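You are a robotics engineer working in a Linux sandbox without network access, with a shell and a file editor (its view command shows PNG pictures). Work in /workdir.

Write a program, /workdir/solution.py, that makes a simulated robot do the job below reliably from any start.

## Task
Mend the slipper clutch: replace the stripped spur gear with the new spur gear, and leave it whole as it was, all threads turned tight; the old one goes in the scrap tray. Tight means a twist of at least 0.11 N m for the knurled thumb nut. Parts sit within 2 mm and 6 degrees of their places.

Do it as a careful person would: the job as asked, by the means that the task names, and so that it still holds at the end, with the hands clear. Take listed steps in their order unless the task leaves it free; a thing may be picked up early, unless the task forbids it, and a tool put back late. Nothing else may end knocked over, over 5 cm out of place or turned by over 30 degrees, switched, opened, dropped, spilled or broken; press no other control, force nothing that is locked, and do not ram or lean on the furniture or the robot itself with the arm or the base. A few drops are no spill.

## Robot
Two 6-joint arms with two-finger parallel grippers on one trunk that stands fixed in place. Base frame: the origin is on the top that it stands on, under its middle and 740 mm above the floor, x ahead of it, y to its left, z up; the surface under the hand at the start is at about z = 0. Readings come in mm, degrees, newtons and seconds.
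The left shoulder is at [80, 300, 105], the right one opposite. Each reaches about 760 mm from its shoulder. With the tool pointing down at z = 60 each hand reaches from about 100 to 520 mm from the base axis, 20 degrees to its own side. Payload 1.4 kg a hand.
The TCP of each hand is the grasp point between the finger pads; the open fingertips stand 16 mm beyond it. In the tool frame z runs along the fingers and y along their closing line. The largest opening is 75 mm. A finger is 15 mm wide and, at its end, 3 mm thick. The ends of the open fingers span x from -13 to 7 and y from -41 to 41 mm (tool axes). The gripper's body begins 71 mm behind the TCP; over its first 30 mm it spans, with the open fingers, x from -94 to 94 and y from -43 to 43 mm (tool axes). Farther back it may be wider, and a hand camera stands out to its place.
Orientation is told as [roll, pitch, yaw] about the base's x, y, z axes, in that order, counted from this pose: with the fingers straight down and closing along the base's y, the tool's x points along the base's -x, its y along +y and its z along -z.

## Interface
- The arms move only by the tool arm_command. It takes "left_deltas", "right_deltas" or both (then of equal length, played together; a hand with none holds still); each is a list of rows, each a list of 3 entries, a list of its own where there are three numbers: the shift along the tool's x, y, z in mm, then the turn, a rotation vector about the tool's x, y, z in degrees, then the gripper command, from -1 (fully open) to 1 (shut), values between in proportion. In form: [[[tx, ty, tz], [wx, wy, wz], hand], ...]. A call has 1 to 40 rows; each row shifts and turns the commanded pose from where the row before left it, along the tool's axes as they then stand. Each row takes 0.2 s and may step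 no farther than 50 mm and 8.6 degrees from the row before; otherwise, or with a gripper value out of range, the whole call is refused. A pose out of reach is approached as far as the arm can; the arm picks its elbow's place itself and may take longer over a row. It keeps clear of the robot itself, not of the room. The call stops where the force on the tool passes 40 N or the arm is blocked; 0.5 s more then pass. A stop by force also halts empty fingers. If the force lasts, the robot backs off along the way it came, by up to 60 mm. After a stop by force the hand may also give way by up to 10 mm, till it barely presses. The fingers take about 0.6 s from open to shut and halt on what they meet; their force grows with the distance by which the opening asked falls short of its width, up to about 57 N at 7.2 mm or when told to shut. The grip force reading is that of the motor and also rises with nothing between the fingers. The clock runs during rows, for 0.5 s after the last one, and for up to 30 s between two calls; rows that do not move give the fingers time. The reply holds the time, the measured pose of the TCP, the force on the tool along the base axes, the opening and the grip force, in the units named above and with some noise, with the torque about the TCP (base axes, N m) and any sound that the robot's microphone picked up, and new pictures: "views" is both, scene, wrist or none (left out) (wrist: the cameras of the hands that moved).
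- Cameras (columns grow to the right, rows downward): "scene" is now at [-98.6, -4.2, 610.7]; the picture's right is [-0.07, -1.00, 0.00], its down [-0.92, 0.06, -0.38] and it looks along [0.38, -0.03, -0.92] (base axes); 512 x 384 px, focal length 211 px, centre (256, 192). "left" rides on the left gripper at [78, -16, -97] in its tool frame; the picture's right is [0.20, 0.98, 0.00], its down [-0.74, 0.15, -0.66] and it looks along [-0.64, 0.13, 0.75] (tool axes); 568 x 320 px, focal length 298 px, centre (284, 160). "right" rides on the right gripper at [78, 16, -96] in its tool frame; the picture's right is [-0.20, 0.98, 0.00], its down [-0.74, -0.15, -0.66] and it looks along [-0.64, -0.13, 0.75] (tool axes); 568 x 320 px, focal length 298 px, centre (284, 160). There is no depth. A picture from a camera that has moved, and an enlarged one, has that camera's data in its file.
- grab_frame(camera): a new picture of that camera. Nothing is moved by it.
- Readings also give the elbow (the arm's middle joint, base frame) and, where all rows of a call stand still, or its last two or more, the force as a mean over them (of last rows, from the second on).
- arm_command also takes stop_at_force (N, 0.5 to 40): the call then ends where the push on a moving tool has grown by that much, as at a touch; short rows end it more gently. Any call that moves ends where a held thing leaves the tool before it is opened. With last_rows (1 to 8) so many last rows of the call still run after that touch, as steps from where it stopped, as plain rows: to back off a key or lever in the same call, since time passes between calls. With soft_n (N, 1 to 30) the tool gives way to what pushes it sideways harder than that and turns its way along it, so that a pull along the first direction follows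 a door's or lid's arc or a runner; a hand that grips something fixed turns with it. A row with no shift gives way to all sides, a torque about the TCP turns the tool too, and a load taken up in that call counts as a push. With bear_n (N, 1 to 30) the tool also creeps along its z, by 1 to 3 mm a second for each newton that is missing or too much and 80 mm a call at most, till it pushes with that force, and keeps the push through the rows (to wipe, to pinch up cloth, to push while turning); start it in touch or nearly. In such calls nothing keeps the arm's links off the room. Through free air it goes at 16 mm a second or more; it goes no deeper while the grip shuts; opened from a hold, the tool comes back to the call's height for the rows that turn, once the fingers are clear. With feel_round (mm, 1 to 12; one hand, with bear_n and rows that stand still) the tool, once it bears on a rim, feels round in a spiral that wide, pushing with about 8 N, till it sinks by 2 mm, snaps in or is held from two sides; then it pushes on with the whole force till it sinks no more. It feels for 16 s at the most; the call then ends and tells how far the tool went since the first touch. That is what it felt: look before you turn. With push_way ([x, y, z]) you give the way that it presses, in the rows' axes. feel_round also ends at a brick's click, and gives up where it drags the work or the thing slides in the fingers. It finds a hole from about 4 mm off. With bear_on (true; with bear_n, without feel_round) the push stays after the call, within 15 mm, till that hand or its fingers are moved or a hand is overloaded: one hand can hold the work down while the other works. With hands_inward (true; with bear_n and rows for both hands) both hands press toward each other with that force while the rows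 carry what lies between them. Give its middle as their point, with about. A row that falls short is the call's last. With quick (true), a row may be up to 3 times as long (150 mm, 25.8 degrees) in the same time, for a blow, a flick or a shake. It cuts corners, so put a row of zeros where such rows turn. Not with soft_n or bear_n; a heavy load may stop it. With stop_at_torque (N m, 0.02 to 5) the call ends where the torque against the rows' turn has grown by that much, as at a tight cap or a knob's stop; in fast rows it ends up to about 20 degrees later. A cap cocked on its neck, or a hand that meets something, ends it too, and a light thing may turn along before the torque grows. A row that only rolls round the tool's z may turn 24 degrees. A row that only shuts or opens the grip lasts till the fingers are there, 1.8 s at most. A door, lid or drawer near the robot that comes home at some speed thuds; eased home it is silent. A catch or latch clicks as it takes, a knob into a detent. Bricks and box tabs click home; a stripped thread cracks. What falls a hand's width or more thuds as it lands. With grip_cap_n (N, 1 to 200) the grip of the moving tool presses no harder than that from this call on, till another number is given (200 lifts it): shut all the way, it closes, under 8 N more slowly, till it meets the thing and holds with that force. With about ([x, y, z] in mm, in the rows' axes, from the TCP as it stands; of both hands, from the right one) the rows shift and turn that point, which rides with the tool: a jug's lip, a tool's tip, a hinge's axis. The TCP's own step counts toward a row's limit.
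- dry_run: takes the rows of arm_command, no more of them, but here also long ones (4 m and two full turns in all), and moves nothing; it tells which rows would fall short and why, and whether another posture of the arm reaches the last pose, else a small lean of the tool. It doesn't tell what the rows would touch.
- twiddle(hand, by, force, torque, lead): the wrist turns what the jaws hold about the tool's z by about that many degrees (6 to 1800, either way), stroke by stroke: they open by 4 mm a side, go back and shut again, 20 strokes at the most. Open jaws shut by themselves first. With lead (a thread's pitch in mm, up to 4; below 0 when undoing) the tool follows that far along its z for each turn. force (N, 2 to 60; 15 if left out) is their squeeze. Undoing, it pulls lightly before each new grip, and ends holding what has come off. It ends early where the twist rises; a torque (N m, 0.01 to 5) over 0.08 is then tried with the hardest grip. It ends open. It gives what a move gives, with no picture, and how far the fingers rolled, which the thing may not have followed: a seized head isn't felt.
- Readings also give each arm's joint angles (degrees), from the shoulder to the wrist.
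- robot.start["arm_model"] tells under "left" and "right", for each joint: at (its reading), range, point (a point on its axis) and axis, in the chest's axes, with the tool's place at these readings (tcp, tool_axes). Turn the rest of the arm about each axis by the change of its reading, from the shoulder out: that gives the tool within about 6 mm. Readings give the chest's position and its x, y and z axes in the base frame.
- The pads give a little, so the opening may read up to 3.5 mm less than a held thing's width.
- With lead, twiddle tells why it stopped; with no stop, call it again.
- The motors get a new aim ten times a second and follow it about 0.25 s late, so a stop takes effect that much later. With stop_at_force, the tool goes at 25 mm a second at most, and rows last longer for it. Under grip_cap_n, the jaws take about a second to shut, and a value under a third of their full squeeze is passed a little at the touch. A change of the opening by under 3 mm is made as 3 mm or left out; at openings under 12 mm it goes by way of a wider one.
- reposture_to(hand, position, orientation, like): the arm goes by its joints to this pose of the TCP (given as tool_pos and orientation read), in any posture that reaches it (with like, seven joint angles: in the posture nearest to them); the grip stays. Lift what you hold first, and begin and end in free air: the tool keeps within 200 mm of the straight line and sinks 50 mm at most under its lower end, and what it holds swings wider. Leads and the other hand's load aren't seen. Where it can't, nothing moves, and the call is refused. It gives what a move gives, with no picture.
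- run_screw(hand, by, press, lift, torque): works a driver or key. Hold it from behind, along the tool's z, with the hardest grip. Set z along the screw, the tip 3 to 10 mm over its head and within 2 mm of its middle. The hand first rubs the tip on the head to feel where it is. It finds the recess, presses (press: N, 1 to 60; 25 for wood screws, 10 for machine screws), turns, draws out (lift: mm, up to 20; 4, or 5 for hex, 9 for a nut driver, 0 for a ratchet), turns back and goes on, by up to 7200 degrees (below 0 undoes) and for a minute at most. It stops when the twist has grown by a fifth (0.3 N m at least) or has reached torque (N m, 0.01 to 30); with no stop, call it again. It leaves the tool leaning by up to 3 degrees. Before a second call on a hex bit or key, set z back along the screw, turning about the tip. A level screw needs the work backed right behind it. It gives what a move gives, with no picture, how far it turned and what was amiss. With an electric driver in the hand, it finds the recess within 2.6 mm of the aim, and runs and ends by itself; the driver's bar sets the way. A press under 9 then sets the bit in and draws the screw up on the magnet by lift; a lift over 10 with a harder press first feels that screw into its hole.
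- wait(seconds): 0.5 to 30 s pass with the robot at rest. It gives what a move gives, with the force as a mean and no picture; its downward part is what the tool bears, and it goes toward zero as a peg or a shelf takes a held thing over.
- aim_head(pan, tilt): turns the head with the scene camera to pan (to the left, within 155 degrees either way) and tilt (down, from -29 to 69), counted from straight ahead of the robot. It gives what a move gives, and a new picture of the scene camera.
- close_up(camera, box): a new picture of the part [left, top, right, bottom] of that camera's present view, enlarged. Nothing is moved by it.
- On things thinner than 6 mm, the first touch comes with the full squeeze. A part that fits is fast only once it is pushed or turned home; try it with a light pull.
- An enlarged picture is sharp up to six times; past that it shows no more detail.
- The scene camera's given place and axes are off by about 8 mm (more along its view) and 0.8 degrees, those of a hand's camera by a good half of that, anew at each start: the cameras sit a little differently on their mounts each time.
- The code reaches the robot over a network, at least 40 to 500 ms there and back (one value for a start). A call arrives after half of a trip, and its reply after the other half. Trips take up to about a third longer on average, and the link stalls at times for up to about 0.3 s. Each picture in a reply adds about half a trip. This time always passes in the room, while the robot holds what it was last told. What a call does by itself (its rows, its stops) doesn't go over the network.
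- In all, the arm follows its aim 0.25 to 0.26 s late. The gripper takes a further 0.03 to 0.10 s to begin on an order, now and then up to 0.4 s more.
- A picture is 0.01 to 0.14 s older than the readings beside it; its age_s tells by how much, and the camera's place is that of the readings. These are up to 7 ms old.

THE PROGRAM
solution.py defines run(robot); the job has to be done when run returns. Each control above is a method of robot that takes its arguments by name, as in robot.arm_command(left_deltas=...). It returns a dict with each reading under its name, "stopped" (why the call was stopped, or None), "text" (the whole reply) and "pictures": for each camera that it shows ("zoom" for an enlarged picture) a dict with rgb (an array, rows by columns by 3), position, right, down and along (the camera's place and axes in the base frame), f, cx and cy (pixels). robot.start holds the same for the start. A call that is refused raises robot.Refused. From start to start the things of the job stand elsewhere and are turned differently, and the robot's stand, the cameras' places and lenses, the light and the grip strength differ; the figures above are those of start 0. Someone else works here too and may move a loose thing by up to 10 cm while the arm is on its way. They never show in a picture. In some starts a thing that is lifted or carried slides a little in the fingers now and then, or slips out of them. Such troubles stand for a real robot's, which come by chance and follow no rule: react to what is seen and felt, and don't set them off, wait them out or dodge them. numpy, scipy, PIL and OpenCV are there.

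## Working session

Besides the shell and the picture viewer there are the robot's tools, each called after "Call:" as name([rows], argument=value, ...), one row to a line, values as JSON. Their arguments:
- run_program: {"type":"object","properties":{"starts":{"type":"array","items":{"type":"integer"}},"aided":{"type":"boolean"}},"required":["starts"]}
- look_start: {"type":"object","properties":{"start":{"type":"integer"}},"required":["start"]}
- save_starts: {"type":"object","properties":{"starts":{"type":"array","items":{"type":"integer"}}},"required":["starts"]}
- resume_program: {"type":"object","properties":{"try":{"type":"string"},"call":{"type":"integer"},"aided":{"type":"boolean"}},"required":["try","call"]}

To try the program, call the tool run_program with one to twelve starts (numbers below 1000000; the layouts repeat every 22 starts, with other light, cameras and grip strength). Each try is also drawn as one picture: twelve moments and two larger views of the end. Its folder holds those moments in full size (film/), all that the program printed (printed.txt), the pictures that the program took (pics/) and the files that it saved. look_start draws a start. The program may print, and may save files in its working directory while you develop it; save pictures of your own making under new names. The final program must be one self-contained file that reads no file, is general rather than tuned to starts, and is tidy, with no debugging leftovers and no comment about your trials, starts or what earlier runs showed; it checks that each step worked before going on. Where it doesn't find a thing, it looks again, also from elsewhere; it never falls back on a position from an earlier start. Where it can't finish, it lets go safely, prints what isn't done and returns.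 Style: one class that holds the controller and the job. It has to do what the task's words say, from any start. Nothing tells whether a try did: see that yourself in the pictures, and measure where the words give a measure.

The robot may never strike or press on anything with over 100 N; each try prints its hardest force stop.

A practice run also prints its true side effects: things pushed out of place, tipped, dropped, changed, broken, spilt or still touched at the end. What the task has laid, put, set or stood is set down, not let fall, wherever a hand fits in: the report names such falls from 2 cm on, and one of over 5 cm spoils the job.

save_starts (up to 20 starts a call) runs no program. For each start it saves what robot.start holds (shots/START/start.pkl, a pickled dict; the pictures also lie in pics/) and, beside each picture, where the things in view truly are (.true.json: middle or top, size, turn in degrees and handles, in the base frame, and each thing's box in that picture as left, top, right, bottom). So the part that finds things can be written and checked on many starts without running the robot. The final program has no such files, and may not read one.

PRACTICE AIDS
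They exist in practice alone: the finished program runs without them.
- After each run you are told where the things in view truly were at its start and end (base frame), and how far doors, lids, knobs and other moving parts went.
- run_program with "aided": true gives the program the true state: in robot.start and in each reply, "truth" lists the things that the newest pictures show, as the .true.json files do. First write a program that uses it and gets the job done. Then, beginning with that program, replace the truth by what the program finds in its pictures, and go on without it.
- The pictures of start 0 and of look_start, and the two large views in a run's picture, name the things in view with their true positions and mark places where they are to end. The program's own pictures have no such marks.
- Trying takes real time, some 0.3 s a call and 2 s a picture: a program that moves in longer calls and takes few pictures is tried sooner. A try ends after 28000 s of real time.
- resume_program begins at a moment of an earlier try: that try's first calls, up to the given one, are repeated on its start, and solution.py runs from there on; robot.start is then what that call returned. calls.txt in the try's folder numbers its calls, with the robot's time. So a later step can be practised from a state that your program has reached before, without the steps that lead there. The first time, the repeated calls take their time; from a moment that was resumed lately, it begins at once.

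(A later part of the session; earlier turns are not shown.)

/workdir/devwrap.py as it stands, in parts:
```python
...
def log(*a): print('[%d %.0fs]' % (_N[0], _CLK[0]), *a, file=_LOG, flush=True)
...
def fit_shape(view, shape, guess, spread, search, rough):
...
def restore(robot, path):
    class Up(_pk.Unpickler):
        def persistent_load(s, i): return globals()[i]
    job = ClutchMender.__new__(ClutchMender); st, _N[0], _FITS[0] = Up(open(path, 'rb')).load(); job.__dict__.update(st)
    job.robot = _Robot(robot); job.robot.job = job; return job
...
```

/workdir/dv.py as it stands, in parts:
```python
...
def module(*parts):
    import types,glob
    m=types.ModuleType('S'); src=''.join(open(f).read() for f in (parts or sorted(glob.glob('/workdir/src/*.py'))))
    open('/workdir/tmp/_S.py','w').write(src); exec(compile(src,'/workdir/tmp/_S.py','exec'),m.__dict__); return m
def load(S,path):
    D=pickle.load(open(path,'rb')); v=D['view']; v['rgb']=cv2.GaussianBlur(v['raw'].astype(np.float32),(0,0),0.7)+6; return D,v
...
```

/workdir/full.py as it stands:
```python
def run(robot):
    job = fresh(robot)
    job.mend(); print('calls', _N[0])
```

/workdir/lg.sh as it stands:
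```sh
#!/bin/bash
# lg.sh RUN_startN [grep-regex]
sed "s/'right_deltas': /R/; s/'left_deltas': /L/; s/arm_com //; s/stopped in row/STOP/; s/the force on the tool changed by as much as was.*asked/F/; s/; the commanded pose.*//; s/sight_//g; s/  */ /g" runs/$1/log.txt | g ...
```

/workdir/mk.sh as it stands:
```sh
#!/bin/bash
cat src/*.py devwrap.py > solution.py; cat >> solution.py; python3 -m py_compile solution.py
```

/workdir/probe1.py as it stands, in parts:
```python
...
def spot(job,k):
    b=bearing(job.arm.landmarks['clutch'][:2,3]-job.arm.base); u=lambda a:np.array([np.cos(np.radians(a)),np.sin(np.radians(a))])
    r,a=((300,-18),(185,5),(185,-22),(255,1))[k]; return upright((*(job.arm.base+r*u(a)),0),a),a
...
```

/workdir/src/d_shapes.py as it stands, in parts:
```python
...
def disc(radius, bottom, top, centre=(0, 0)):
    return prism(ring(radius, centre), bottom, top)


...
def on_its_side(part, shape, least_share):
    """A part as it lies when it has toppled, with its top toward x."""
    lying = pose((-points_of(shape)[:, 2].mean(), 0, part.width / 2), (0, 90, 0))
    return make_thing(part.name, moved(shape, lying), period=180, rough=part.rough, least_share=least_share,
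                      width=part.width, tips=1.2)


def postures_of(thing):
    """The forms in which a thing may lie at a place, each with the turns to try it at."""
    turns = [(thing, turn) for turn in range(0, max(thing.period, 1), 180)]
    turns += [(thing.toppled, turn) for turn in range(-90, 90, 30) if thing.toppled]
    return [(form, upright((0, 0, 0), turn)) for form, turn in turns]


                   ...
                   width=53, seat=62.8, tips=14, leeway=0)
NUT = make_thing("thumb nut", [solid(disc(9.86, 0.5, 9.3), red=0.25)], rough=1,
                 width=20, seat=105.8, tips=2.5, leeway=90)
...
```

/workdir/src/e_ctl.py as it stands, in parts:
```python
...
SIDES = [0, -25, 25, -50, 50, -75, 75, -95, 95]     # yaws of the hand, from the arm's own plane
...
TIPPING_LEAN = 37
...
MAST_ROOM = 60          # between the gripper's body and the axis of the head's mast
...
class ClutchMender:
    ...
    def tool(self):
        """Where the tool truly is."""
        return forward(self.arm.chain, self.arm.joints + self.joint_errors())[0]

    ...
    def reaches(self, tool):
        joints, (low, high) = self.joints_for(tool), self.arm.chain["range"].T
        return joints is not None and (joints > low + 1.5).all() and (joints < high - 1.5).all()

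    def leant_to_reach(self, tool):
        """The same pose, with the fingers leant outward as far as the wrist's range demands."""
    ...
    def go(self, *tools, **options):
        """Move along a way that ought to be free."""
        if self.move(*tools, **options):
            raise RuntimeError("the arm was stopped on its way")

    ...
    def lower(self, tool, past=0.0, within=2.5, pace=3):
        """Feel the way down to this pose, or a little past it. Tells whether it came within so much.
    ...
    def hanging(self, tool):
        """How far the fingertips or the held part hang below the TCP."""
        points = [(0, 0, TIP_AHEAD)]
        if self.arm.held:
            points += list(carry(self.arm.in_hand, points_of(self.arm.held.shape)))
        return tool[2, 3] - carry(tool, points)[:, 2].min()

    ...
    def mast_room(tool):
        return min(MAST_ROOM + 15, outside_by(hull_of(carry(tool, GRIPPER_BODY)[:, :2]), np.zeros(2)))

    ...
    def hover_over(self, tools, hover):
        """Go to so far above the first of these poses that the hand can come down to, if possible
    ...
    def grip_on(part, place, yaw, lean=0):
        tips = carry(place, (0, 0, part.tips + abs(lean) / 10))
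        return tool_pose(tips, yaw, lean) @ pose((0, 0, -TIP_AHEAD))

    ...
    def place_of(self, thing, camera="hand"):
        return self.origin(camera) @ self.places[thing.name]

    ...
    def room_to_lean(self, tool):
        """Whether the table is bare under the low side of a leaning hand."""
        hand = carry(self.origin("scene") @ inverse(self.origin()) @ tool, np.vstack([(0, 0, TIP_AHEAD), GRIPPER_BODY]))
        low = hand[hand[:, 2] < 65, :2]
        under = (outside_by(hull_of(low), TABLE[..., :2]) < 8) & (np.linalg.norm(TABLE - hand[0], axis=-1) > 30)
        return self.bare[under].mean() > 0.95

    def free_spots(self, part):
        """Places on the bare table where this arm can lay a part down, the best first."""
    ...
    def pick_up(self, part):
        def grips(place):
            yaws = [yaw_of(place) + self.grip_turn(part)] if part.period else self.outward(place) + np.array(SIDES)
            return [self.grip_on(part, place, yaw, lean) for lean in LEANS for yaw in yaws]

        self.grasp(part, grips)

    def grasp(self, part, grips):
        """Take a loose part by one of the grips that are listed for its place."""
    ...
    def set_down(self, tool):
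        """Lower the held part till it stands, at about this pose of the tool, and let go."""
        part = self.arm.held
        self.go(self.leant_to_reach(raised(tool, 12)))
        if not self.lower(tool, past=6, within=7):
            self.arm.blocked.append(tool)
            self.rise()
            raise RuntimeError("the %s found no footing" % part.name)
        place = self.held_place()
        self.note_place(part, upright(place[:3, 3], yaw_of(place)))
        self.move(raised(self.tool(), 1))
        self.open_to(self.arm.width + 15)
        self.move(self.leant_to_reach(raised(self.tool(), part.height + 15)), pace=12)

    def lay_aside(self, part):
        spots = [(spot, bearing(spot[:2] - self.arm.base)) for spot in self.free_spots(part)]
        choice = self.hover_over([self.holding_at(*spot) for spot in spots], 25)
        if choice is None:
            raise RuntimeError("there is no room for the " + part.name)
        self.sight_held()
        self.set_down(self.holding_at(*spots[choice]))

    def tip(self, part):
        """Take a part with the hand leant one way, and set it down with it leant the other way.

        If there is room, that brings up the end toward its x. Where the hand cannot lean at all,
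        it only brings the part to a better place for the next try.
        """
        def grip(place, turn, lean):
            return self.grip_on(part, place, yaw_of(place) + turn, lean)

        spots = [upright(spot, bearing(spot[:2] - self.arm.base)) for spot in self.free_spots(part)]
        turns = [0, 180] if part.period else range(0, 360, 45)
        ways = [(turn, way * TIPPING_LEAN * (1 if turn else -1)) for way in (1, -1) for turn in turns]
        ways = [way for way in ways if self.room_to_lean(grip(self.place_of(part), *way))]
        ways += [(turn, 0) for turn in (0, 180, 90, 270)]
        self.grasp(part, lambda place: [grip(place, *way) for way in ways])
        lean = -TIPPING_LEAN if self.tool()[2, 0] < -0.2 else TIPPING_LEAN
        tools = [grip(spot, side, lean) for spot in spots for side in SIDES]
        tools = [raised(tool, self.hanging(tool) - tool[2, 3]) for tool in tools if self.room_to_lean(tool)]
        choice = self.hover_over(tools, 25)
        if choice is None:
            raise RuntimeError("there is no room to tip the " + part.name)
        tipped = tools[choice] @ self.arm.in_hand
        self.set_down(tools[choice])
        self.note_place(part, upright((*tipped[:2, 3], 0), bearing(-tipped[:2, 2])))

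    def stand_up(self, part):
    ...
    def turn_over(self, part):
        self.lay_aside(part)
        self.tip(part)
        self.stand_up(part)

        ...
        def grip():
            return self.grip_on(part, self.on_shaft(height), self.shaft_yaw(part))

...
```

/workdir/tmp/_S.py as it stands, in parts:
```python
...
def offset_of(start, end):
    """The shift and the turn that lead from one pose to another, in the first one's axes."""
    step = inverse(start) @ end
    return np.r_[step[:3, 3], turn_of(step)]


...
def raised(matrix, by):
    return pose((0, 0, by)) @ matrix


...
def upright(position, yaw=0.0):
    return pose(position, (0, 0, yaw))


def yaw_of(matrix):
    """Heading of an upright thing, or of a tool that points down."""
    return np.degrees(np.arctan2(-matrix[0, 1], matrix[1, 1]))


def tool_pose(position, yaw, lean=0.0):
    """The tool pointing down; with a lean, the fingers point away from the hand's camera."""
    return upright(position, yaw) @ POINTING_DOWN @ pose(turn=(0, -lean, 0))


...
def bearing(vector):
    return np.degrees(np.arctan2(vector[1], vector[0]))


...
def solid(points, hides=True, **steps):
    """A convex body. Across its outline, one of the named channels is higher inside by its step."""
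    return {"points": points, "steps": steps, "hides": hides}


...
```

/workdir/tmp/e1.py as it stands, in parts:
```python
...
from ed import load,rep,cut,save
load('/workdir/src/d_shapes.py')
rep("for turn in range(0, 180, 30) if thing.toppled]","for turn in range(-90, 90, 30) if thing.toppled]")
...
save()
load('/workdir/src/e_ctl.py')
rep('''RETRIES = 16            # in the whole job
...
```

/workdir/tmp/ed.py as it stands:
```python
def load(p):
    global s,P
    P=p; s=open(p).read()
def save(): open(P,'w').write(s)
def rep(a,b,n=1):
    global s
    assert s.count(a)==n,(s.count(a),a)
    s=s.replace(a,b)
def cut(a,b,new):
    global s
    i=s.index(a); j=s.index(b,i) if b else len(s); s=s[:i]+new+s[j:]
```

View /workdir/tmp/a.png

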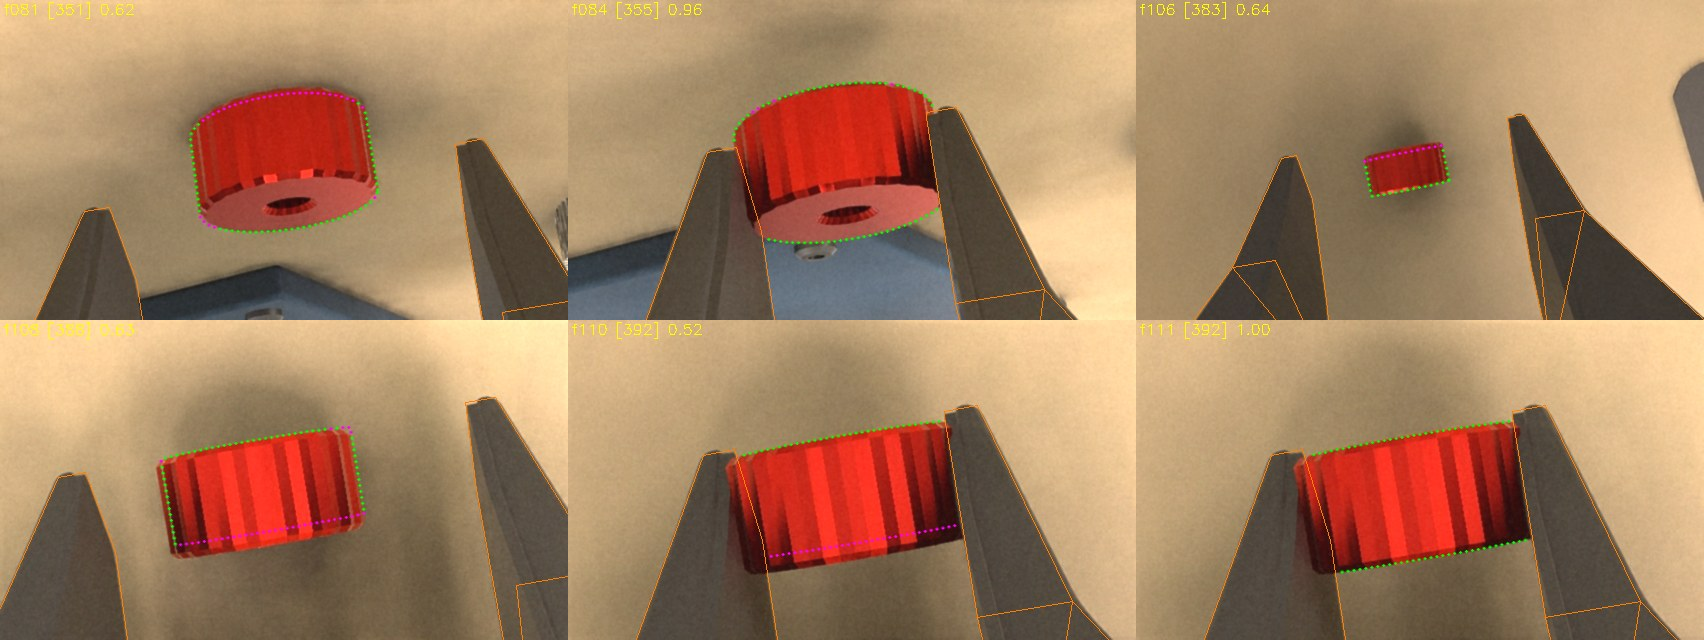

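```bash
cd /workdir && cat > tmp/nutmodel.py <<'EOF'
import sys,glob,pickle,re; sys.path.insert(0,'/workdir')
import dv, cv2, numpy as np
S=dv.module()
cands={'old':S.disc(9.86,0.5,9.3),'c1':np.vstack([S.disc(9.86,0.7,9.3),S.disc(9.2,0,10)]),'c2':np.vstack([S.disc(9.86,0.6,9.3),S.disc(9.0,0,10)]),'c3':np.vstack([S.disc(9.86,0.5,9.4),S.disc(9.3,0,10)])}
files=[]
for d in ['028_start40','028_start44','028_start47','028_start53','038_start70','034_start45']:
    for f in sorted(glob.glob('/workdir/runs/%s/f*.pkl'%d)):
        D=pickle.load(open(f,'rb'))
        if len(D['shape'])==1 and 'red' in D['shape'][0]['steps'] and np.ptp(D['shape'][0]['points'],axis=0).max()<25 and D['share']>0.5 and 'lies' not in D['who'] and 'seek' not in D['who']: files.append(f)
print(len(files))
res={k:[] for k in cands}; top=[]
for f in files:
    D,v=dv.load(S,f); lying=np.ptp(D['shape'][0]['points'],axis=0)[2]>15; top.append(lying); base=None
    for k,p in cands.items():
        sh=[S.solid(p,red=0.25)]
        if lying: sh=S.on_its_side(S.NUT,sh,.5).shape
        pl,share,_=S.fit_shape(v,sh,D['guess'],D['spread'],D['search'],D['rough'])
        if base is None: base=pl
        res[k].append([share,*S.offset_of(base,pl)[:3]])
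top=np.array(top)
for k in res:
    r=np.array(res[k]); print(k,'upright',r[~top].mean(0).round(2),r[~top].std(0).round(2),'lying',r[top].mean(0).round(2))
EOF
python3 tmp/nutmodel.py
```

```text
100
old upright [0.94 0.   0.   0.  ] [0.08 0.   0.   0.  ] lying [0.79 0.   0.   0.  ]
c1 upright [ 0.97 -0.12  0.04  0.14] [0.03 0.09 0.15 0.22] lying [ 0.9  -0.15  0.12 -0.4 ]
c2 upright [ 0.97 -0.06  0.02  0.06] [0.03 0.06 0.1  0.14] lying [ 0.9  -0.12  0.1  -0.39]
c3 upright [ 0.96  0.04 -0.03 -0.22] [0.04 0.07 0.26 0.17] lying [ 0.9  -0.04  0.08 -0.58]
```

```bash
cd /workdir && cat > tmp/e2.py <<'EOF'
import sys; sys.path.insert(0,'/workdir/tmp')
from ed import load,rep,cut,save
load('/workdir/src/d_shapes.py')
rep("[solid(disc(9.86, 0.5, 9.3), red=0.25)]","[solid(np.vstack([disc(9.86, 0.6, 9.3), disc(9, 0, 10)]), red=0.25)]")
rep("for turn in range(-90, 90, 30) if thing.toppled]","for turn in range(-60, 120, 30) if thing.toppled]")
save()
load('/workdir/src/e_ctl.py')
rep('''        """Whether the table is bare under the low side of a leaning hand."""
''','''        """Whether a leaning hand can be held so, with bare table under its low side."""
        if self.mast_room(tool) < MAST_ROOM / 2 or not self.reaches(tool):
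            return False
''')
rep('''        self.go(self.leant_to_reach(raised(tool, 12)))
        if not self.lower(tool, past=6, within=7):''','''        self.go(self.leant_to_reach(raised(tool, 14)))
        if not self.lower(tool, past=6, within=9):''')
rep('''        tools = [grip(spot, side, lean) for spot in spots for side in SIDES]
        tools = [raised(tool, self.hanging(tool) - tool[2, 3]) for tool in tools if self.room_to_lean(tool)]
''','''        ends = [(spot, side) for spot in spots for side in SIDES if self.room_to_lean(grip(spot, side, lean))]
        ends.sort(key=lambda end: not self.room_to_lean(grip(*end, -lean)))
        tools = [raised(tool, self.hanging(tool) - tool[2, 3]) for tool in (grip(*end, lean) for end in ends)]
''')
save()
EOF
python3 tmp/e2.py && cat > tmp/r1.py <<'EOF'
def run(robot):
    job = restore(robot, '/workdir/runs/036_start70/ck_240_spring.pkl'); job.mistaken = []; job.troubles = []
    job.pick_up(NUT)
    for _ in range(3):
        job.turn_over(NUT); job.pick_up(NUT)
    job.lay_aside(NUT)
    print('calls', _N[0])
EOF
./mk.sh < tmp/r1.py
```

```text
(no output)
```

Call:
resume_program(try="runs/036_start70", call=240, aided=true)

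```text
start 70: the program ran to its end; ended at 1017 s after 311 calls; force stops 0; side effects: none; picture: runs/039_start70/film.png
truly, at the start (base frame, mm): new spur gear middle [143.0, 166.0, 24.0], turned -83.0 degrees; gear cover middle [284.0, -101.0, 92.0], turned -45.0 degrees; scrap tray top [431.0, -276.0, 4.0], turned -45.0 degrees; scrap tray middle [431.0, -276.0, 13.0], turned -45.0 degrees; leaflet middle [551.0, -6.0, 133.0], turned -38.0 degrees; peg block middle [150.0, 114.0, 13.0], turned -83.0 degrees
truly, at the end (base frame, mm): new spur gear middle [142.0, -22.0, 4.0], turned -125.0 degrees; knurled thumb nut middle [122.0, -124.0, 5.0], turned 7.0 degrees; gear cover middle [248.0, -258.0, 29.0], turned 11.0 degrees; peg block middle [150.0, 114.0, 13.0], turned -83.0 degrees; scrap tray middle [431.0, -276.0, 13.0], turned -45.0 degrees; leaflet middle [551.0, -6.0, 133.0], turned -38.0 degrees
calls 551
```

```bash
cd /workdir; W=150 ./lg.sh 039_start70 'TRUTH|>>> (tip|stand|screw|lay|pick|recover|start)|!!!|<<< (lies|start|lower|tighten)' | head -70
```

```text
[240 0s] >>> pick_up thumb nut
[252 498s] >>> lay_aside thumb nut
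[261 512s] TRUTH knurled thumb nut ([115.0, -100.0, 5.0], -40.0, 180) -> ([120.0, -124.0, 5.0], -44.0, 180)
[262 514s] >>> tip thumb nut
[282 554s] TRUTH knurled thumb nut ([120.0, -124.0, 5.0], -44.0, 180) -> ([258.0, -373.0, 10.0], -136.0, 90)
[283 556s] >>> stand_up thumb nut
[294 571s] <<< lies_toppled True
[294 571s] >>> tip thumb nut
[315 615s] TRUTH knurled thumb nut ([258.0, -373.0, 10.0], -136.0, 90) -> ([34.0, -138.0, 5.0], -78.0, 0)
[327 633s] <<< lies_toppled False
[327 633s] >>> pick_up thumb nut
[341 657s] >>> lay_aside thumb nut
[353 673s] TRUTH knurled thumb nut ([34.0, -138.0, 5.0], -78.0, 0) -> ([115.0, -98.0, 5.0], -52.0, 0)
[354 675s] >>> tip thumb nut
[375 716s] TRUTH knurled thumb nut ([115.0, -98.0, 5.0], -52.0, 0) -> ([271.0, -370.0, 10.0], -136.0, 90)
[376 718s] >>> stand_up thumb nut
[387 734s] <<< lies_toppled True
[387 734s] >>> tip thumb nut
[420 784s] TRUTH knurled thumb nut ([271.0, -370.0, 10.0], -136.0, 90) -> ([216.0, -358.0, 5.0], -175.0, 0)
[432 801s] <<< lies_toppled False
[432 801s] >>> pick_up thumb nut
[446 824s] TRUTH knurled thumb nut ([216.0, -358.0, 5.0], -175.0, 0) -> ([217.0, -357.0, 5.0], -175.0, 1)
[448 825s] >>> lay_aside thumb nut
[459 846s] TRUTH knurled thumb nut ([217.0, -357.0, 5.0], -175.0, 1) -> ([117.0, -98.0, 5.0], -57.0, 0)
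[460 848s] >>> tip thumb nut
[472 870s] TRUTH knurled thumb nut ([117.0, -98.0, 5.0], -57.0, 0) -> ([116.0, -99.0, 5.0], -56.0, 1)
[481 890s] TRUTH knurled thumb nut ([116.0, -99.0, 5.0], -56.0, 1) -> ([34.0, -134.0, 10.0], 137.0, 90)
[482 892s] >>> stand_up thumb nut
[493 908s] <<< lies_toppled True
[493 908s] >>> tip thumb nut
[516 956s] TRUTH knurled thumb nut ([34.0, -134.0, 10.0], 137.0, 90) -> ([47.0, -110.0, 5.0], -21.0, 0)
[528 978s] <<< lies_toppled False
[528 978s] >>> pick_up thumb nut
[542 1002s] >>> lay_aside thumb nut
[550 1015s] TRUTH knurled thumb nut ([47.0, -110.0, 5.0], -21.0, 0) -> ([122.0, -124.0, 5.0], 7.0, 0)
```

```bash
cd /workdir && cat > tmp/e3.py <<'EOF'
import sys; sys.path.insert(0,'/workdir/tmp')
from ed import load,rep,cut,save
load('/workdir/src/e_ctl.py')
cut('''    def tip(self, part):''','''        choice = self.hover_over(tools, 25)
        if choice is None:
            raise RuntimeError("there is no room to tip''','''    def tip(self, part):
        """Take a part with the hand leant one way, and set it down with it leant the other way.

        If it can be done, that brings up the end toward the part's x. Where the hand cannot lean,
        the part at least comes to a better place for the next try.
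        """
        def grip(place, turn, lean):
            return self.grip_on(part, place, yaw_of(place) + turn, lean)

        def tipping(lean):
            held = tool_pose((0, 0, 0), 0, lean) @ self.arm.in_hand
            return 0.2 * held[2, 0] - held[2, 2]

        spots = [upright(spot, bearing(spot[:2] - self.arm.base)) for spot in self.free_spots(part)]
        ways = [(0, -1), (180, 1), (0, 0), (180, 0), (0, 1), (180, -1), (90, 0), (270, 0)]
        if not part.period:
            ways = [(turn, way) for way in (1, -1) for turn in range(0, 360, 45)]
        ways = [(turn, way * TIPPING_LEAN) for turn, way in ways
                if not way or self.room_to_lean(grip(self.place_of(part), turn, way * TIPPING_LEAN))]
        self.grasp(part, lambda place: [grip(place, *way) for way in ways])
        lean = max((TIPPING_LEAN, -TIPPING_LEAN), key=tipping)
        ends = [(spot, side) for spot in spots for side in SIDES if self.room_to_lean(grip(spot, side, lean))]
        ends.sort(key=lambda end: not self.room_to_lean(grip(*end, -lean)))
        tools = [raised(tool, self.hanging(tool) - tool[2, 3]) for tool in (grip(*end, lean) for end in ends)]
''')
save()
EOF
python3 tmp/e3.py && ./mk.sh < tmp/r1.py
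```

```text
(no output)
```

Call:
resume_program(try="runs/036_start70", call=240, aided=true)

```text
start 70: the program ran to its end; ended at 998 s after 298 calls; force stops 0; side effects: none; picture: runs/040_start70/film.png
truly, at the start (base frame, mm): new spur gear middle [143.0, 166.0, 24.0], turned -83.0 degrees; gear cover middle [284.0, -101.0, 92.0], turned -45.0 degrees; scrap tray top [431.0, -276.0, 4.0], turned -45.0 degrees; scrap tray middle [431.0, -276.0, 13.0], turned -45.0 degrees; leaflet middle [551.0, -6.0, 133.0], turned -38.0 degrees; peg block middle [150.0, 114.0, 13.0], turned -83.0 degrees
truly, at the end (base frame, mm): new spur gear middle [142.0, -22.0, 4.0], turned -125.0 degrees; knurled thumb nut middle [115.0, -98.0, 5.0], turned 56.0 degrees; gear cover middle [248.0, -258.0, 29.0], turned 11.0 degrees; stripped spur gear middle [279.0, -95.0, 76.0], turned -45.0 degrees; scrap tray top [431.0, -276.0, 4.0], turned -45.0 degrees; peg block middle [150.0, 114.0, 13.0], turned -83.0 degrees; scrap tray middle [431.0, -276.0, 13.0], turned -45.0 degrees; leaflet middle [551.0, -6.0, 133.0], turned -38.0 degrees
calls 538
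```

```bash
cd /workdir; W=150 ./lg.sh 040_start70 'TRUTH|>>> (tip|stand|screw|lay|pick|recover|start)|!!!|<<< (lies|start|lower|tighten)' | head -70
```

```text
[240 0s] >>> pick_up thumb nut
[252 498s] >>> lay_aside thumb nut
[261 513s] TRUTH knurled thumb nut ([115.0, -100.0, 5.0], -40.0, 180) -> ([121.0, -124.0, 5.0], -44.0, 180)
[262 515s] >>> tip thumb nut
[276 538s] TRUTH knurled thumb nut ([121.0, -124.0, 5.0], -44.0, 180) -> ([120.0, -125.0, 6.0], -43.0, 177)
[286 563s] TRUTH knurled thumb nut ([120.0, -125.0, 6.0], -43.0, 177) -> ([262.0, -370.0, 10.0], -132.0, 90)
[287 564s] >>> stand_up thumb nut
[298 580s] <<< lies_toppled True
[298 580s] >>> tip thumb nut
[320 625s] TRUTH knurled thumb nut ([262.0, -370.0, 10.0], -132.0, 90) -> ([35.0, -134.0, 5.0], 22.0, 0)
[332 643s] <<< lies_toppled False
[332 643s] >>> pick_up thumb nut
[346 666s] >>> lay_aside thumb nut
[358 682s] TRUTH knurled thumb nut ([35.0, -134.0, 5.0], 22.0, 0) -> ([115.0, -98.0, 5.0], 47.0, 0)
[359 684s] >>> tip thumb nut
[370 704s] TRUTH knurled thumb nut ([115.0, -98.0, 5.0], 47.0, 0) -> ([116.0, -99.0, 5.0], 47.0, 1)
[379 722s] TRUTH knurled thumb nut ([116.0, -99.0, 5.0], 47.0, 1) -> ([50.0, -132.0, 10.0], 107.0, 90)
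[380 723s] >>> stand_up thumb nut
[391 740s] <<< lies_toppled True
[391 740s] >>> tip thumb nut
[404 763s] TRUTH knurled thumb nut ([50.0, -132.0, 10.0], 107.0, 90) -> ([51.0, -134.0, 10.0], 108.0, 90)
[416 785s] TRUTH knurled thumb nut ([51.0, -134.0, 10.0], 108.0, 90) -> ([47.0, -109.0, 5.0], 160.0, 180)
[428 807s] <<< lies_toppled False
[428 807s] >>> pick_up thumb nut
[440 829s] >>> lay_aside thumb nut
[448 843s] TRUTH knurled thumb nut ([47.0, -109.0, 5.0], 160.0, 180) -> ([120.0, -123.0, 5.0], -171.0, 180)
[449 844s] >>> tip thumb nut
[470 885s] TRUTH knurled thumb nut ([120.0, -123.0, 5.0], -171.0, 180) -> ([31.0, -134.0, 10.0], 138.0, 90)
[471 886s] >>> stand_up thumb nut
[482 902s] <<< lies_toppled True
[482 902s] >>> tip thumb nut
[502 941s] TRUTH knurled thumb nut ([31.0, -134.0, 10.0], 138.0, 90) -> ([41.0, -134.0, 5.0], 27.0, 0)
[514 959s] <<< lies_toppled False
[514 959s] >>> pick_up thumb nut
[525 979s] >>> lay_aside thumb nut
[537 996s] TRUTH knurled thumb nut ([41.0, -134.0, 5.0], 27.0, 0) -> ([115.0, -98.0, 5.0], 56.0, 0)
```

```bash
cd /workdir && cp -r src old/src_041 && ./mk.sh < full.py
```

```text
(no output)
```

Call:
run_program(starts=[92,93,96,99,100,101,104,105,107,108,89,106], aided=true)

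```text
start 92: the program ran to its end; ended at 951 s after 507 calls; force stops 0; side effects: none; picture: runs/041_start92/film.png
truly, at the start (base frame, mm): new spur gear middle [143.0, 166.0, 24.0], turned -83.0 degrees; gear cover middle [284.0, -101.0, 92.0], turned -45.0 degrees; scrap tray top [431.0, -276.0, 4.0], turned -45.0 degrees; scrap tray middle [431.0, -276.0, 13.0], turned -45.0 degrees; leaflet middle [551.0, -6.0, 133.0], turned -38.0 degrees; peg block middle [150.0, 114.0, 13.0], turned -83.0 degrees
truly, at the end (base frame, mm): gear cover middle [285.0, -101.0, 92.0], turned -44.0 degrees; stripped spur gear middle [427.0, -279.0, 8.0], turned -26.0 degrees; scrap tray top [431.0, -276.0, 4.0], turned -45.0 degrees; peg block middle [150.0, 114.0, 13.0], turned -83.0 degrees; scrap tray middle [431.0, -276.0, 13.0], turned -45.0 degrees
The clutch is mended.
calls 507

start 93: the program ran to its end; ended at 978 s after 512 calls; force stops 0; side effects: none; picture: runs/041_start93/film.png
truly, at the start (base frame, mm): new spur gear middle [165.0, 243.0, 24.0], turned -127.0 degrees; gear cover middle [182.0, -2.0, 92.0], turned -135.0 degrees; scrap tray top [7.0, -148.0, 4.0], turned -135.0 degrees; leaflet middle [419.0, -44.0, 133.0], turned -137.0 degrees; peg block middle [134.0, 201.0, 13.0], turned -127.0 degrees; scrap tray middle [7.0, -148.0, 13.0], turned -135.0 degrees; duct tape middle [99.0, -587.0, 24.0], turned -135.0 degrees
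truly, at the end (base frame, mm): gear cover middle [182.0, -2.0, 92.0], turned -135.0 degrees; stripped spur gear middle [11.0, -147.0, 8.0], turned -42.0 degrees; scrap tray top [7.0, -148.0, 4.0], turned -135.0 degrees; peg block middle [134.0, 201.0, 13.0], turned -127.0 degrees; scrap tray middle [7.0, -148.0, 13.0], turned -135.0 degrees; leaflet middle [419.0, -44.0, 133.0], turned -137.0 degrees; duct tape middle [99.0, -587.0, 24.0], turned -135.0 degrees
Trying again: the thumb nut slipped out of the fingers
The clutch is mended.
calls 512

start 96: the program ran to its end; ended at 970 s after 505 calls; force stops 0; side effects: none; picture: runs/041_start96/film.png
truly, at the start (base frame, mm): new spur gear middle [84.0, -123.0, 24.0], turned -57.0 degrees; gear cover middle [355.0, -171.0, 92.0], turned -45.0 degrees; scrap tray top [502.0, -346.0, 4.0], turned -45.0 degrees; scrap tray middle [502.0, -346.0, 13.0], turned -45.0 degrees; leaflet middle [491.0, -4.0, 133.0], turned -48.0 degrees; peg block middle [112.0, -166.0, 13.0], turned -57.0 degrees
truly, at the end (base frame, mm): gear cover middle [355.0, -171.0, 92.0], turned -44.0 degrees; stripped spur gear middle [503.0, -339.0, 8.0], turned -111.0 degrees; scrap tray top [502.0, -346.0, 4.0], turned -45.0 degrees; leaflet middle [491.0, -4.0, 133.0], turned -48.0 degrees; peg block middle [112.0, -166.0, 13.0], turned -57.0 degrees; scrap tray middle [502.0, -346.0, 13.0], turned -45.0 degrees
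Trying again: the thumb nut slipped out of the fingers
The clutch is mended.
calls 505

start 99: the program ran to its end; ended at 840 s after 475 calls; force stops 0; side effects: none; picture: runs/041_start99/film.png
truly, at the start (base frame, mm): new spur gear middle [298.0, 213.0, 24.0], turned -172.0 degrees; gear cover middle [182.0, -2.0, 92.0], turned -135.0 degrees; scrap tray top [7.0, -148.0, 4.0], turned -135.0 degrees; peg block middle [246.0, 206.0, 13.0], turned -172.0 degrees; leaflet middle [424.0, -103.0, 133.0], turned -116.0 degrees; scrap tray middle [7.0, -148.0, 13.0], turned -135.0 degrees; duct tape middle [99.0, -587.0, 24.0], turned -135.0 degrees
truly, at the end (base frame, mm): gear cover middle [182.0, -2.0, 92.0], turned -135.0 degrees; stripped spur gear middle [1.0, -155.0, 8.0], turned -171.0 degrees; scrap tray top [7.0, -148.0, 4.0], turned -135.0 degrees; peg block middle [246.0, 206.0, 13.0], turned -172.0 degrees; scrap tray middle [7.0, -148.0, 13.0], turned -135.0 degrees; leaflet middle [424.0, -103.0, 133.0], turned -116.0 degrees; duct tape middle [99.0, -587.0, 24.0], turned -135.0 degrees
The clutch is mended.
calls 475

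start 100: the program ran to its end; ended at 966 s after 449 calls; force stops 0; side effects: none; picture: runs/041_start100/film.png
truly, at the start (base frame, mm): new spur gear middle [56.0, -126.0, 24.0], turned -35.0 degrees; gear cover middle [320.0, -207.0, 92.0], turned -45.0 degrees; scrap tray top [467.0, -382.0, 4.0], turned -45.0 degrees; scrap tray middle [467.0, -382.0, 13.0], turned -45.0 degrees; leaflet middle [592.0, -110.0, 133.0], turned -52.0 degrees; peg block middle [98.0, -156.0, 13.0], turned -35.0 degrees
truly, at the end (base frame, mm): gear cover middle [320.0, -207.0, 92.0], turned -45.0 degrees; stripped spur gear middle [466.0, -374.0, 8.0], turned -116.0 degrees; scrap tray top [467.0, -382.0, 4.0], turned -45.0 degrees; peg block middle [98.0, -156.0, 13.0], turned -35.0 degrees; scrap tray middle [467.0, -382.0, 13.0], turned -45.0 degrees; leaflet middle [592.0, -110.0, 133.0], turned -52.0 degrees
The clutch is mended.
calls 449

start 101: the program ran to its end; ended at 945 s after 461 calls; force stops 0; side effects: none; picture: runs/041_start101/film.png
truly, at the start (base frame, mm): new spur gear middle [186.0, 41.0, 24.0], turned -76.0 degrees; gear cover middle [320.0, -207.0, 92.0], turned -45.0 degrees; scrap tray top [467.0, -382.0, 4.0], turned -45.0 degrees; scrap tray middle [467.0, -382.0, 13.0], turned -45.0 degrees; leaflet middle [564.0, -51.0, 133.0], turned -39.0 degrees; peg block middle [198.0, -10.0, 13.0], turned -76.0 degrees
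truly, at the end (base frame, mm): gear cover middle [320.0, -207.0, 92.0], turned -45.0 degrees; stripped spur gear middle [465.0, -376.0, 8.0], turned -90.0 degrees; scrap tray top [467.0, -382.0, 4.0], turned -45.0 degrees; peg block middle [198.0, -10.0, 13.0], turned -76.0 degrees; leaflet middle [564.0, -51.0, 133.0], turned -39.0 degrees; scrap tray middle [467.0, -382.0, 13.0], turned -45.0 degrees
The clutch is mended.
calls 461

start 104: the program ran to its end; ended at 991 s after 538 calls; force stops 0; side effects: none; picture: runs/041_start104/film.png
truly, at the start (base frame, mm): new spur gear middle [413.0, 194.0, 24.0], turned -119.0 degrees; gear cover middle [182.0, -2.0, 92.0], turned -135.0 degrees; scrap tray top [7.0, -148.0, 4.0], turned -135.0 degrees; peg block middle [387.0, 148.0, 13.0], turned -119.0 degrees; leaflet middle [443.0, -119.0, 133.0], turned -123.0 degrees; scrap tray middle [7.0, -148.0, 13.0], turned -135.0 degrees
truly, at the end (base frame, mm): new spur gear middle [188.0, 4.0, 76.0], turned 153.0 degrees; gear cover middle [182.0, -2.0, 92.0], turned -135.0 degrees; stripped spur gear middle [14.0, -153.0, 8.0], turned -45.0 degrees; scrap tray top [7.0, -148.0, 4.0], turned -135.0 degrees; peg block middle [387.0, 148.0, 13.0], turned -119.0 degrees; leaflet middle [443.0, -119.0, 133.0], turned -123.0 degrees; scrap tray middle [7.0, -148.0, 13.0], turned -135.0 degrees; duct tape middle [99.0, -587.0, 24.0], turned -135.0 degrees
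Trying again: the slipper plate slipped out of the fingers
The clutch is mended.
calls 538

start 105: the program ran to its end; ended at 786 s after 441 calls; force stops 0; side effects: none; picture: runs/041_start105/film.png
truly, at the start (base frame, mm): new spur gear middle [100.0, -146.0, 24.0], turned -59.0 degrees; gear cover middle [355.0, -171.0, 92.0], turned -45.0 degrees; scrap tray top [502.0, -346.0, 4.0], turned -45.0 degrees; scrap tray middle [502.0, -346.0, 13.0], turned -45.0 degrees; leaflet middle [514.0, -2.0, 133.0], turned -35.0 degrees; peg block middle [127.0, -190.0, 13.0], turned -59.0 degrees
truly, at the end (base frame, mm): gear cover middle [355.0, -171.0, 92.0], turned -45.0 degrees; stripped spur gear middle [500.0, -340.0, 8.0], turned -110.0 degrees; scrap tray top [502.0, -346.0, 4.0], turned -45.0 degrees; peg block middle [127.0, -190.0, 13.0], turned -59.0 degrees; leaflet middle [514.0, -2.0, 133.0], turned -35.0 degrees; scrap tray middle [502.0, -346.0, 13.0], turned -45.0 degrees
The clutch is mended.
calls 441

start 107: the program ran to its end; ended at 854 s after 447 calls; force stops 0; side effects: none; picture: runs/041_start107/film.png
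truly, at the start (base frame, mm): new spur gear middle [136.0, 75.0, 24.0], turned -42.0 degrees; gear cover middle [284.0, -171.0, 92.0], turned -45.0 degrees; scrap tray top [431.0, -346.0, 4.0], turned -45.0 degrees; scrap tray middle [431.0, -346.0, 13.0], turned -45.0 degrees; peg block middle [175.0, 40.0, 13.0], turned -42.0 degrees; leaflet middle [517.0, -6.0, 133.0], turned -54.0 degrees
truly, at the end (base frame, mm): gear cover middle [284.0, -171.0, 92.0], turned -45.0 degrees; stripped spur gear middle [428.0, -342.0, 8.0], turned -61.0 degrees; scrap tray top [431.0, -346.0, 4.0], turned -45.0 degrees; peg block middle [175.0, 40.0, 13.0], turned -43.0 degrees; scrap tray middle [431.0, -346.0, 13.0], turned -45.0 degrees; leaflet middle [517.0, -6.0, 133.0], turned -54.0 degrees
The clutch is mended.
calls 447

start 108: the program ran to its end; ended at 938 s after 460 calls; force stops 0; side effects: none; picture: runs/041_start108/film.png
truly, at the start (base frame, mm): new spur gear middle [147.0, -172.0, 24.0], turned -73.0 degrees; gear cover middle [355.0, -171.0, 92.0], turned -45.0 degrees; scrap tray top [502.0, -346.0, 4.0], turned -45.0 degrees; scrap tray middle [502.0, -346.0, 13.0], turned -45.0 degrees; peg block middle [163.0, -222.0, 13.0], turned -73.0 degrees; leaflet middle [552.0, 54.0, 133.0], turned -40.0 degrees
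truly, at the end (base frame, mm): gear cover middle [355.0, -171.0, 92.0], turned -44.0 degrees; stripped spur gear middle [496.0, -339.0, 8.0], turned -86.0 degrees; scrap tray top [502.0, -346.0, 4.0], turned -45.0 degrees; peg block middle [163.0, -222.0, 13.0], turned -73.0 degrees; leaflet middle [552.0, 54.0, 133.0], turned -40.0 degrees; scrap tray middle [502.0, -346.0, 13.0], turned -45.0 degrees; notebook middle [14.0, 615.0, 7.0], turned -53.0 degrees
The clutch is mended.
calls 460

start 89: the program ran to its end; ended at 791 s after 445 calls; force stops 0; side effects: none; picture: runs/041_start89/film.png
truly, at the start (base frame, mm): new spur gear middle [60.0, -106.0, 24.0], turned -39.0 degrees; gear cover middle [320.0, -136.0, 92.0], turned -45.0 degrees; scrap tray top [467.0, -311.0, 4.0], turned -45.0 degrees; scrap tray middle [467.0, -311.0, 13.0], turned -45.0 degrees; leaflet middle [509.0, 35.0, 133.0], turned -48.0 degrees; peg block middle [101.0, -139.0, 13.0], turned -39.0 degrees
truly, at the end (base frame, mm): gear cover middle [320.0, -136.0, 92.0], turned -45.0 degrees; stripped spur gear middle [462.0, -308.0, 8.0], turned -33.0 degrees; scrap tray top [467.0, -311.0, 4.0], turned -45.0 degrees; peg block middle [101.0, -139.0, 13.0], turned -39.0 degrees; scrap tray middle [467.0, -311.0, 13.0], turned -45.0 degrees; leaflet middle [509.0, 35.0, 133.0], turned -48.0 degrees
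The clutch is mended.
calls 445

start 106: the program ran to its end; ended at 1027 s after 494 calls; force stops 0; side effects: none; picture: runs/041_start106/film.png
truly, at the start (base frame, mm): new spur gear middle [318.0, 243.0, 24.0], turned -155.0 degrees; gear cover middle [182.0, -2.0, 92.0], turned -135.0 degrees; scrap tray top [7.0, -148.0, 4.0], turned -135.0 degrees; peg block middle [271.0, 221.0, 13.0], turned -155.0 degrees; leaflet middle [453.0, -72.0, 133.0], turned -132.0 degrees; duct tape middle [99.0, -587.0, 24.0], turned -135.0 degrees
truly, at the end (base frame, mm): gear cover middle [182.0, -2.0, 92.0], turned -135.0 degrees; stripped spur gear middle [14.0, -149.0, 8.0], turned -44.0 degrees; scrap tray top [7.0, -148.0, 4.0], turned -135.0 degrees; peg block middle [271.0, 221.0, 13.0], turned -155.0 degrees; scrap tray middle [7.0, -148.0, 13.0], turned -135.0 degrees; duct tape middle [99.0, -587.0, 24.0], turned -135.0 degrees; leaflet middle [453.0, -72.0, 133.0], turned -132.0 degrees
The clutch is mended.
calls 494
```

```bash
cd /workdir && cat > chk.py <<'EOF'
import sys,re,glob
for d in sorted(glob.glob('runs/%s_start*'%sys.argv[1])):
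    L=open(d+'/log.txt').read().split('\n'); last={}
    for l in L:
        m=re.search(r'TRUTH (.*?) \(.*-> \((.*)\)',l)
        if m: last[m.group(1).split()[0]+m.group(1).split()[-1]]=eval('('+m.group(2)+')')
    i=max(k for k,l in enumerate(L) if '>>> tighten' in l); tw=[]
    for l in L[i:]:
        m=re.search(r' T \[.*?, .*?, (.*?)\]',l)
        if m: tw.append(float(m.group(1)))
        if '<<< tighten' in l: break
    j=max(k for k,l in enumerate(L) if '>>> snap_on' in l)
    snap=[re.search(r'F \[.*?\]',l).group(0) for l in L[j:] if 'snap' in l and 'arm_com' in l]
    print(d[5:],{k:(v[0][2],v[2]) for k,v in last.items() if k[:5] in('newge','slipp','knurl')},'twist',tw[-4:],'tightens',sum('>>> tighten' in l for l in L),'snap',snap)
EOF
python3 chk.py 041
```

```text
041_start100 {'knurlednut': (111.0, 0), 'slipperspring': (99.0, 0), 'slipperplate': (86.0, 0), 'newgear': (76.0, 0)} twist [0.22, 0.22, 0.3, 0.33] tightens 1 snap ['F [3.6, -0.3, 17.9]']
041_start101 {'knurlednut': (111.0, 0), 'slipperspring': (99.0, 0), 'slipperplate': (86.0, 0), 'newgear': (76.0, 0)} twist [0.24, 0.2, 0.3, 0.32] tightens 1 snap ['F [3.7, -1.7, 23.1]']
041_start104 {'knurlednut': (111.0, 0), 'slipperspring': (99.0, 0), 'slipperplate': (86.0, 0), 'newgear': (76.0, 0)} twist [0.15, 0.22, 0.25, 0.32] tightens 1 snap ['F [-0.1, -4.1, 18.0]']
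041_start105 {'knurlednut': (111.0, 0), 'slipperspring': (99.0, 0), 'slipperplate': (86.0, 0), 'newgear': (76.0, 0)} twist [0.2, 0.21, 0.3, 0.28] tightens 1 snap ['F [2.3, 1.1, 21.3]']
041_start106 {'knurlednut': (111.0, 0), 'slipperspring': (99.0, 0), 'slipperplate': (86.0, 0), 'newgear': (76.0, 0)} twist [0.24, 0.19, 0.25, 0.33] tightens 1 snap ['F [2.3, -4.3, 18.8]']
041_start107 {'knurlednut': (111.0, 0), 'slipperspring': (99.0, 0), 'slipperplate': (86.0, 0), 'newgear': (76.0, 0)} twist [0.18, 0.2, 0.31, 0.28] tightens 1 snap ['F [4.8, 0.8, 19.7]']
041_start108 {'knurlednut': (111.0, 0), 'slipperspring': (99.0, 0), 'slipperplate': (86.0, 0), 'newgear': (76.0, 0)} twist [0.22, 0.21, 0.3, 0.31] tightens 1 snap ['F [3.1, -0.5, 21.2]']
041_start89 {'knurlednut': (111.0, 0), 'slipperspring': (99.0, 0), 'slipperplate': (86.0, 0), 'newgear': (76.0, 0)} twist [0.23, 0.19, 0.37, 0.31] tightens 1 snap ['F [3.2, 1.3, 20.3]']
041_start92 {'newgear': (76.0, 0), 'knurlednut': (111.0, 0), 'slipperspring': (99.0, 0), 'slipperplate': (86.0, 0)} twist [0.22, 0.22, 0.28, 0.31] tightens 1 snap ['F [3.0, -0.2, 14.2]']
041_start93 {'knurlednut': (111.0, 0), 'slipperspring': (99.0, 0), 'slipperplate': (86.0, 0), 'newgear': (76.0, 0)} twist [0.27, 0.22, 0.25, 0.25] tightens 1 snap ['F [-0.6, -3.6, 19.8]']
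041_start96 {'knurlednut': (111.0, 0), 'slipperspring': (99.0, 0), 'slipperplate': (86.0, 0), 'newgear': (76.0, 0)} twist [0.16, 0.21, 0.31, 0.24] tightens 1 snap ['F [5.2, 1.8, 9.4]']
041_start99 {'knurlednut': (111.0, 0), 'slipperspring': (99.0, 0), 'slipperplate': (86.0, 0), 'newgear': (76.0, 0)} twist [0.18, 0.23, 0.3, 0.26] tightens 1 snap ['F [-0.5, -4.8, 19.8]']
```

View /workdir/runs/041_start104/film.png

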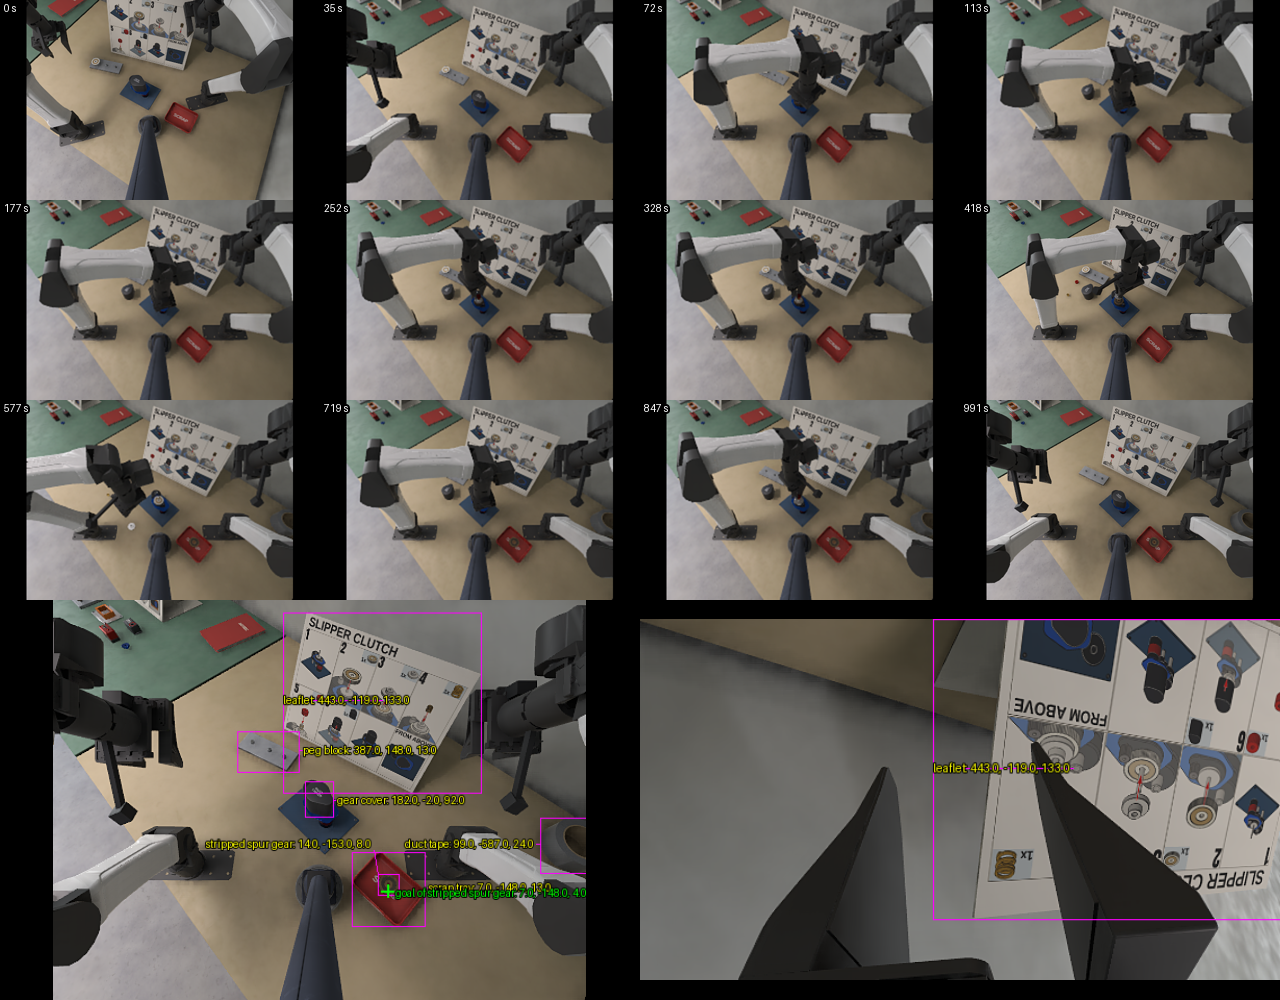

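```bash
cd /workdir && cat src/*.py > tmp/final.py && awk 'length > 120 {print FILENAME": "FNR": "length": "$0}' src/*.py; python3 - <<'EOF'
import ast,re,collections
src=open('/workdir/tmp/final.py').read(); t=ast.parse(src)
names=[n.name for n in ast.walk(t) if isinstance(n,ast.FunctionDef)]
for n in t.body:
    if isinstance(n,ast.Assign):
        names+= [x.id for tt in n.targets for x in ast.walk(tt) if isinstance(x,ast.Name)]
for n in names:
    c=len(re.findall(r'\b'+n+r'\b',src))
    if c<2: print('unused',n)
glob={n.name for n in t.body if isinstance(n,ast.FunctionDef)}
for f in ast.walk(t):
    if isinstance(f,ast.FunctionDef):
        loc={x.id for x in ast.walk(f) if isinstance(x,ast.Name) and isinstance(x.ctx,ast.Store)}|{a.arg for a in f.args.args}
        if loc&glob: print('shadow',f.name,loc&glob)
        used={x.id for x in ast.walk(f) if isinstance(x,ast.Name) and isinstance(x.ctx,ast.Load)}
        if loc-used-{'_','self'}: print('unused local',f.name,loc-used-{'_','self'})
print(len(src.split('\n')))
nodoc=[f.name for f in ast.walk(t) if isinstance(f,ast.FunctionDef) and not ast.get_docstring(f) and f.end_lineno-f.lineno>=7]
print(nodoc)
EOF
```

```text
src/d_shapes.py: 58: 123:                            height=extent[2], period=period, rough=rough, least_share=least_share, toppled=None, **handling)
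src/d_shapes.py: 88: 123: COVER = make_thing("gear cover", [solid(prism(egg(27.2, 12.8, 29), 0, 56.7), grey=0.15, light=-0.25)], period=360, rough=1,
src/e_ctl.py: 268: 122:             self.go(*[self.leant_to_reach(raised(tool, up)) for up in np.linspace(0, missing, int(missing / 20) + 2)[1:]])
src/e_ctl.py: 444: 131:                           variances(*[doubt] * 3, 2 * doubt, 2 * doubt, 2 * doubt if part.period else 0.01), 2 * doubt, part.rough)
src/e_ctl.py: 986: 123:         return [min(able, key=lambda arm: self.distance(self.place_of(thing, "scene"), arm)) for thing in (NEW_GEAR, TRAY)]
unused run
unused __init__
shadow forward {'moved'}
1573
['__init__', 'make_arm', 'note_readings', 'scrap', 'take_off', 'snap_on', 'mend']
```

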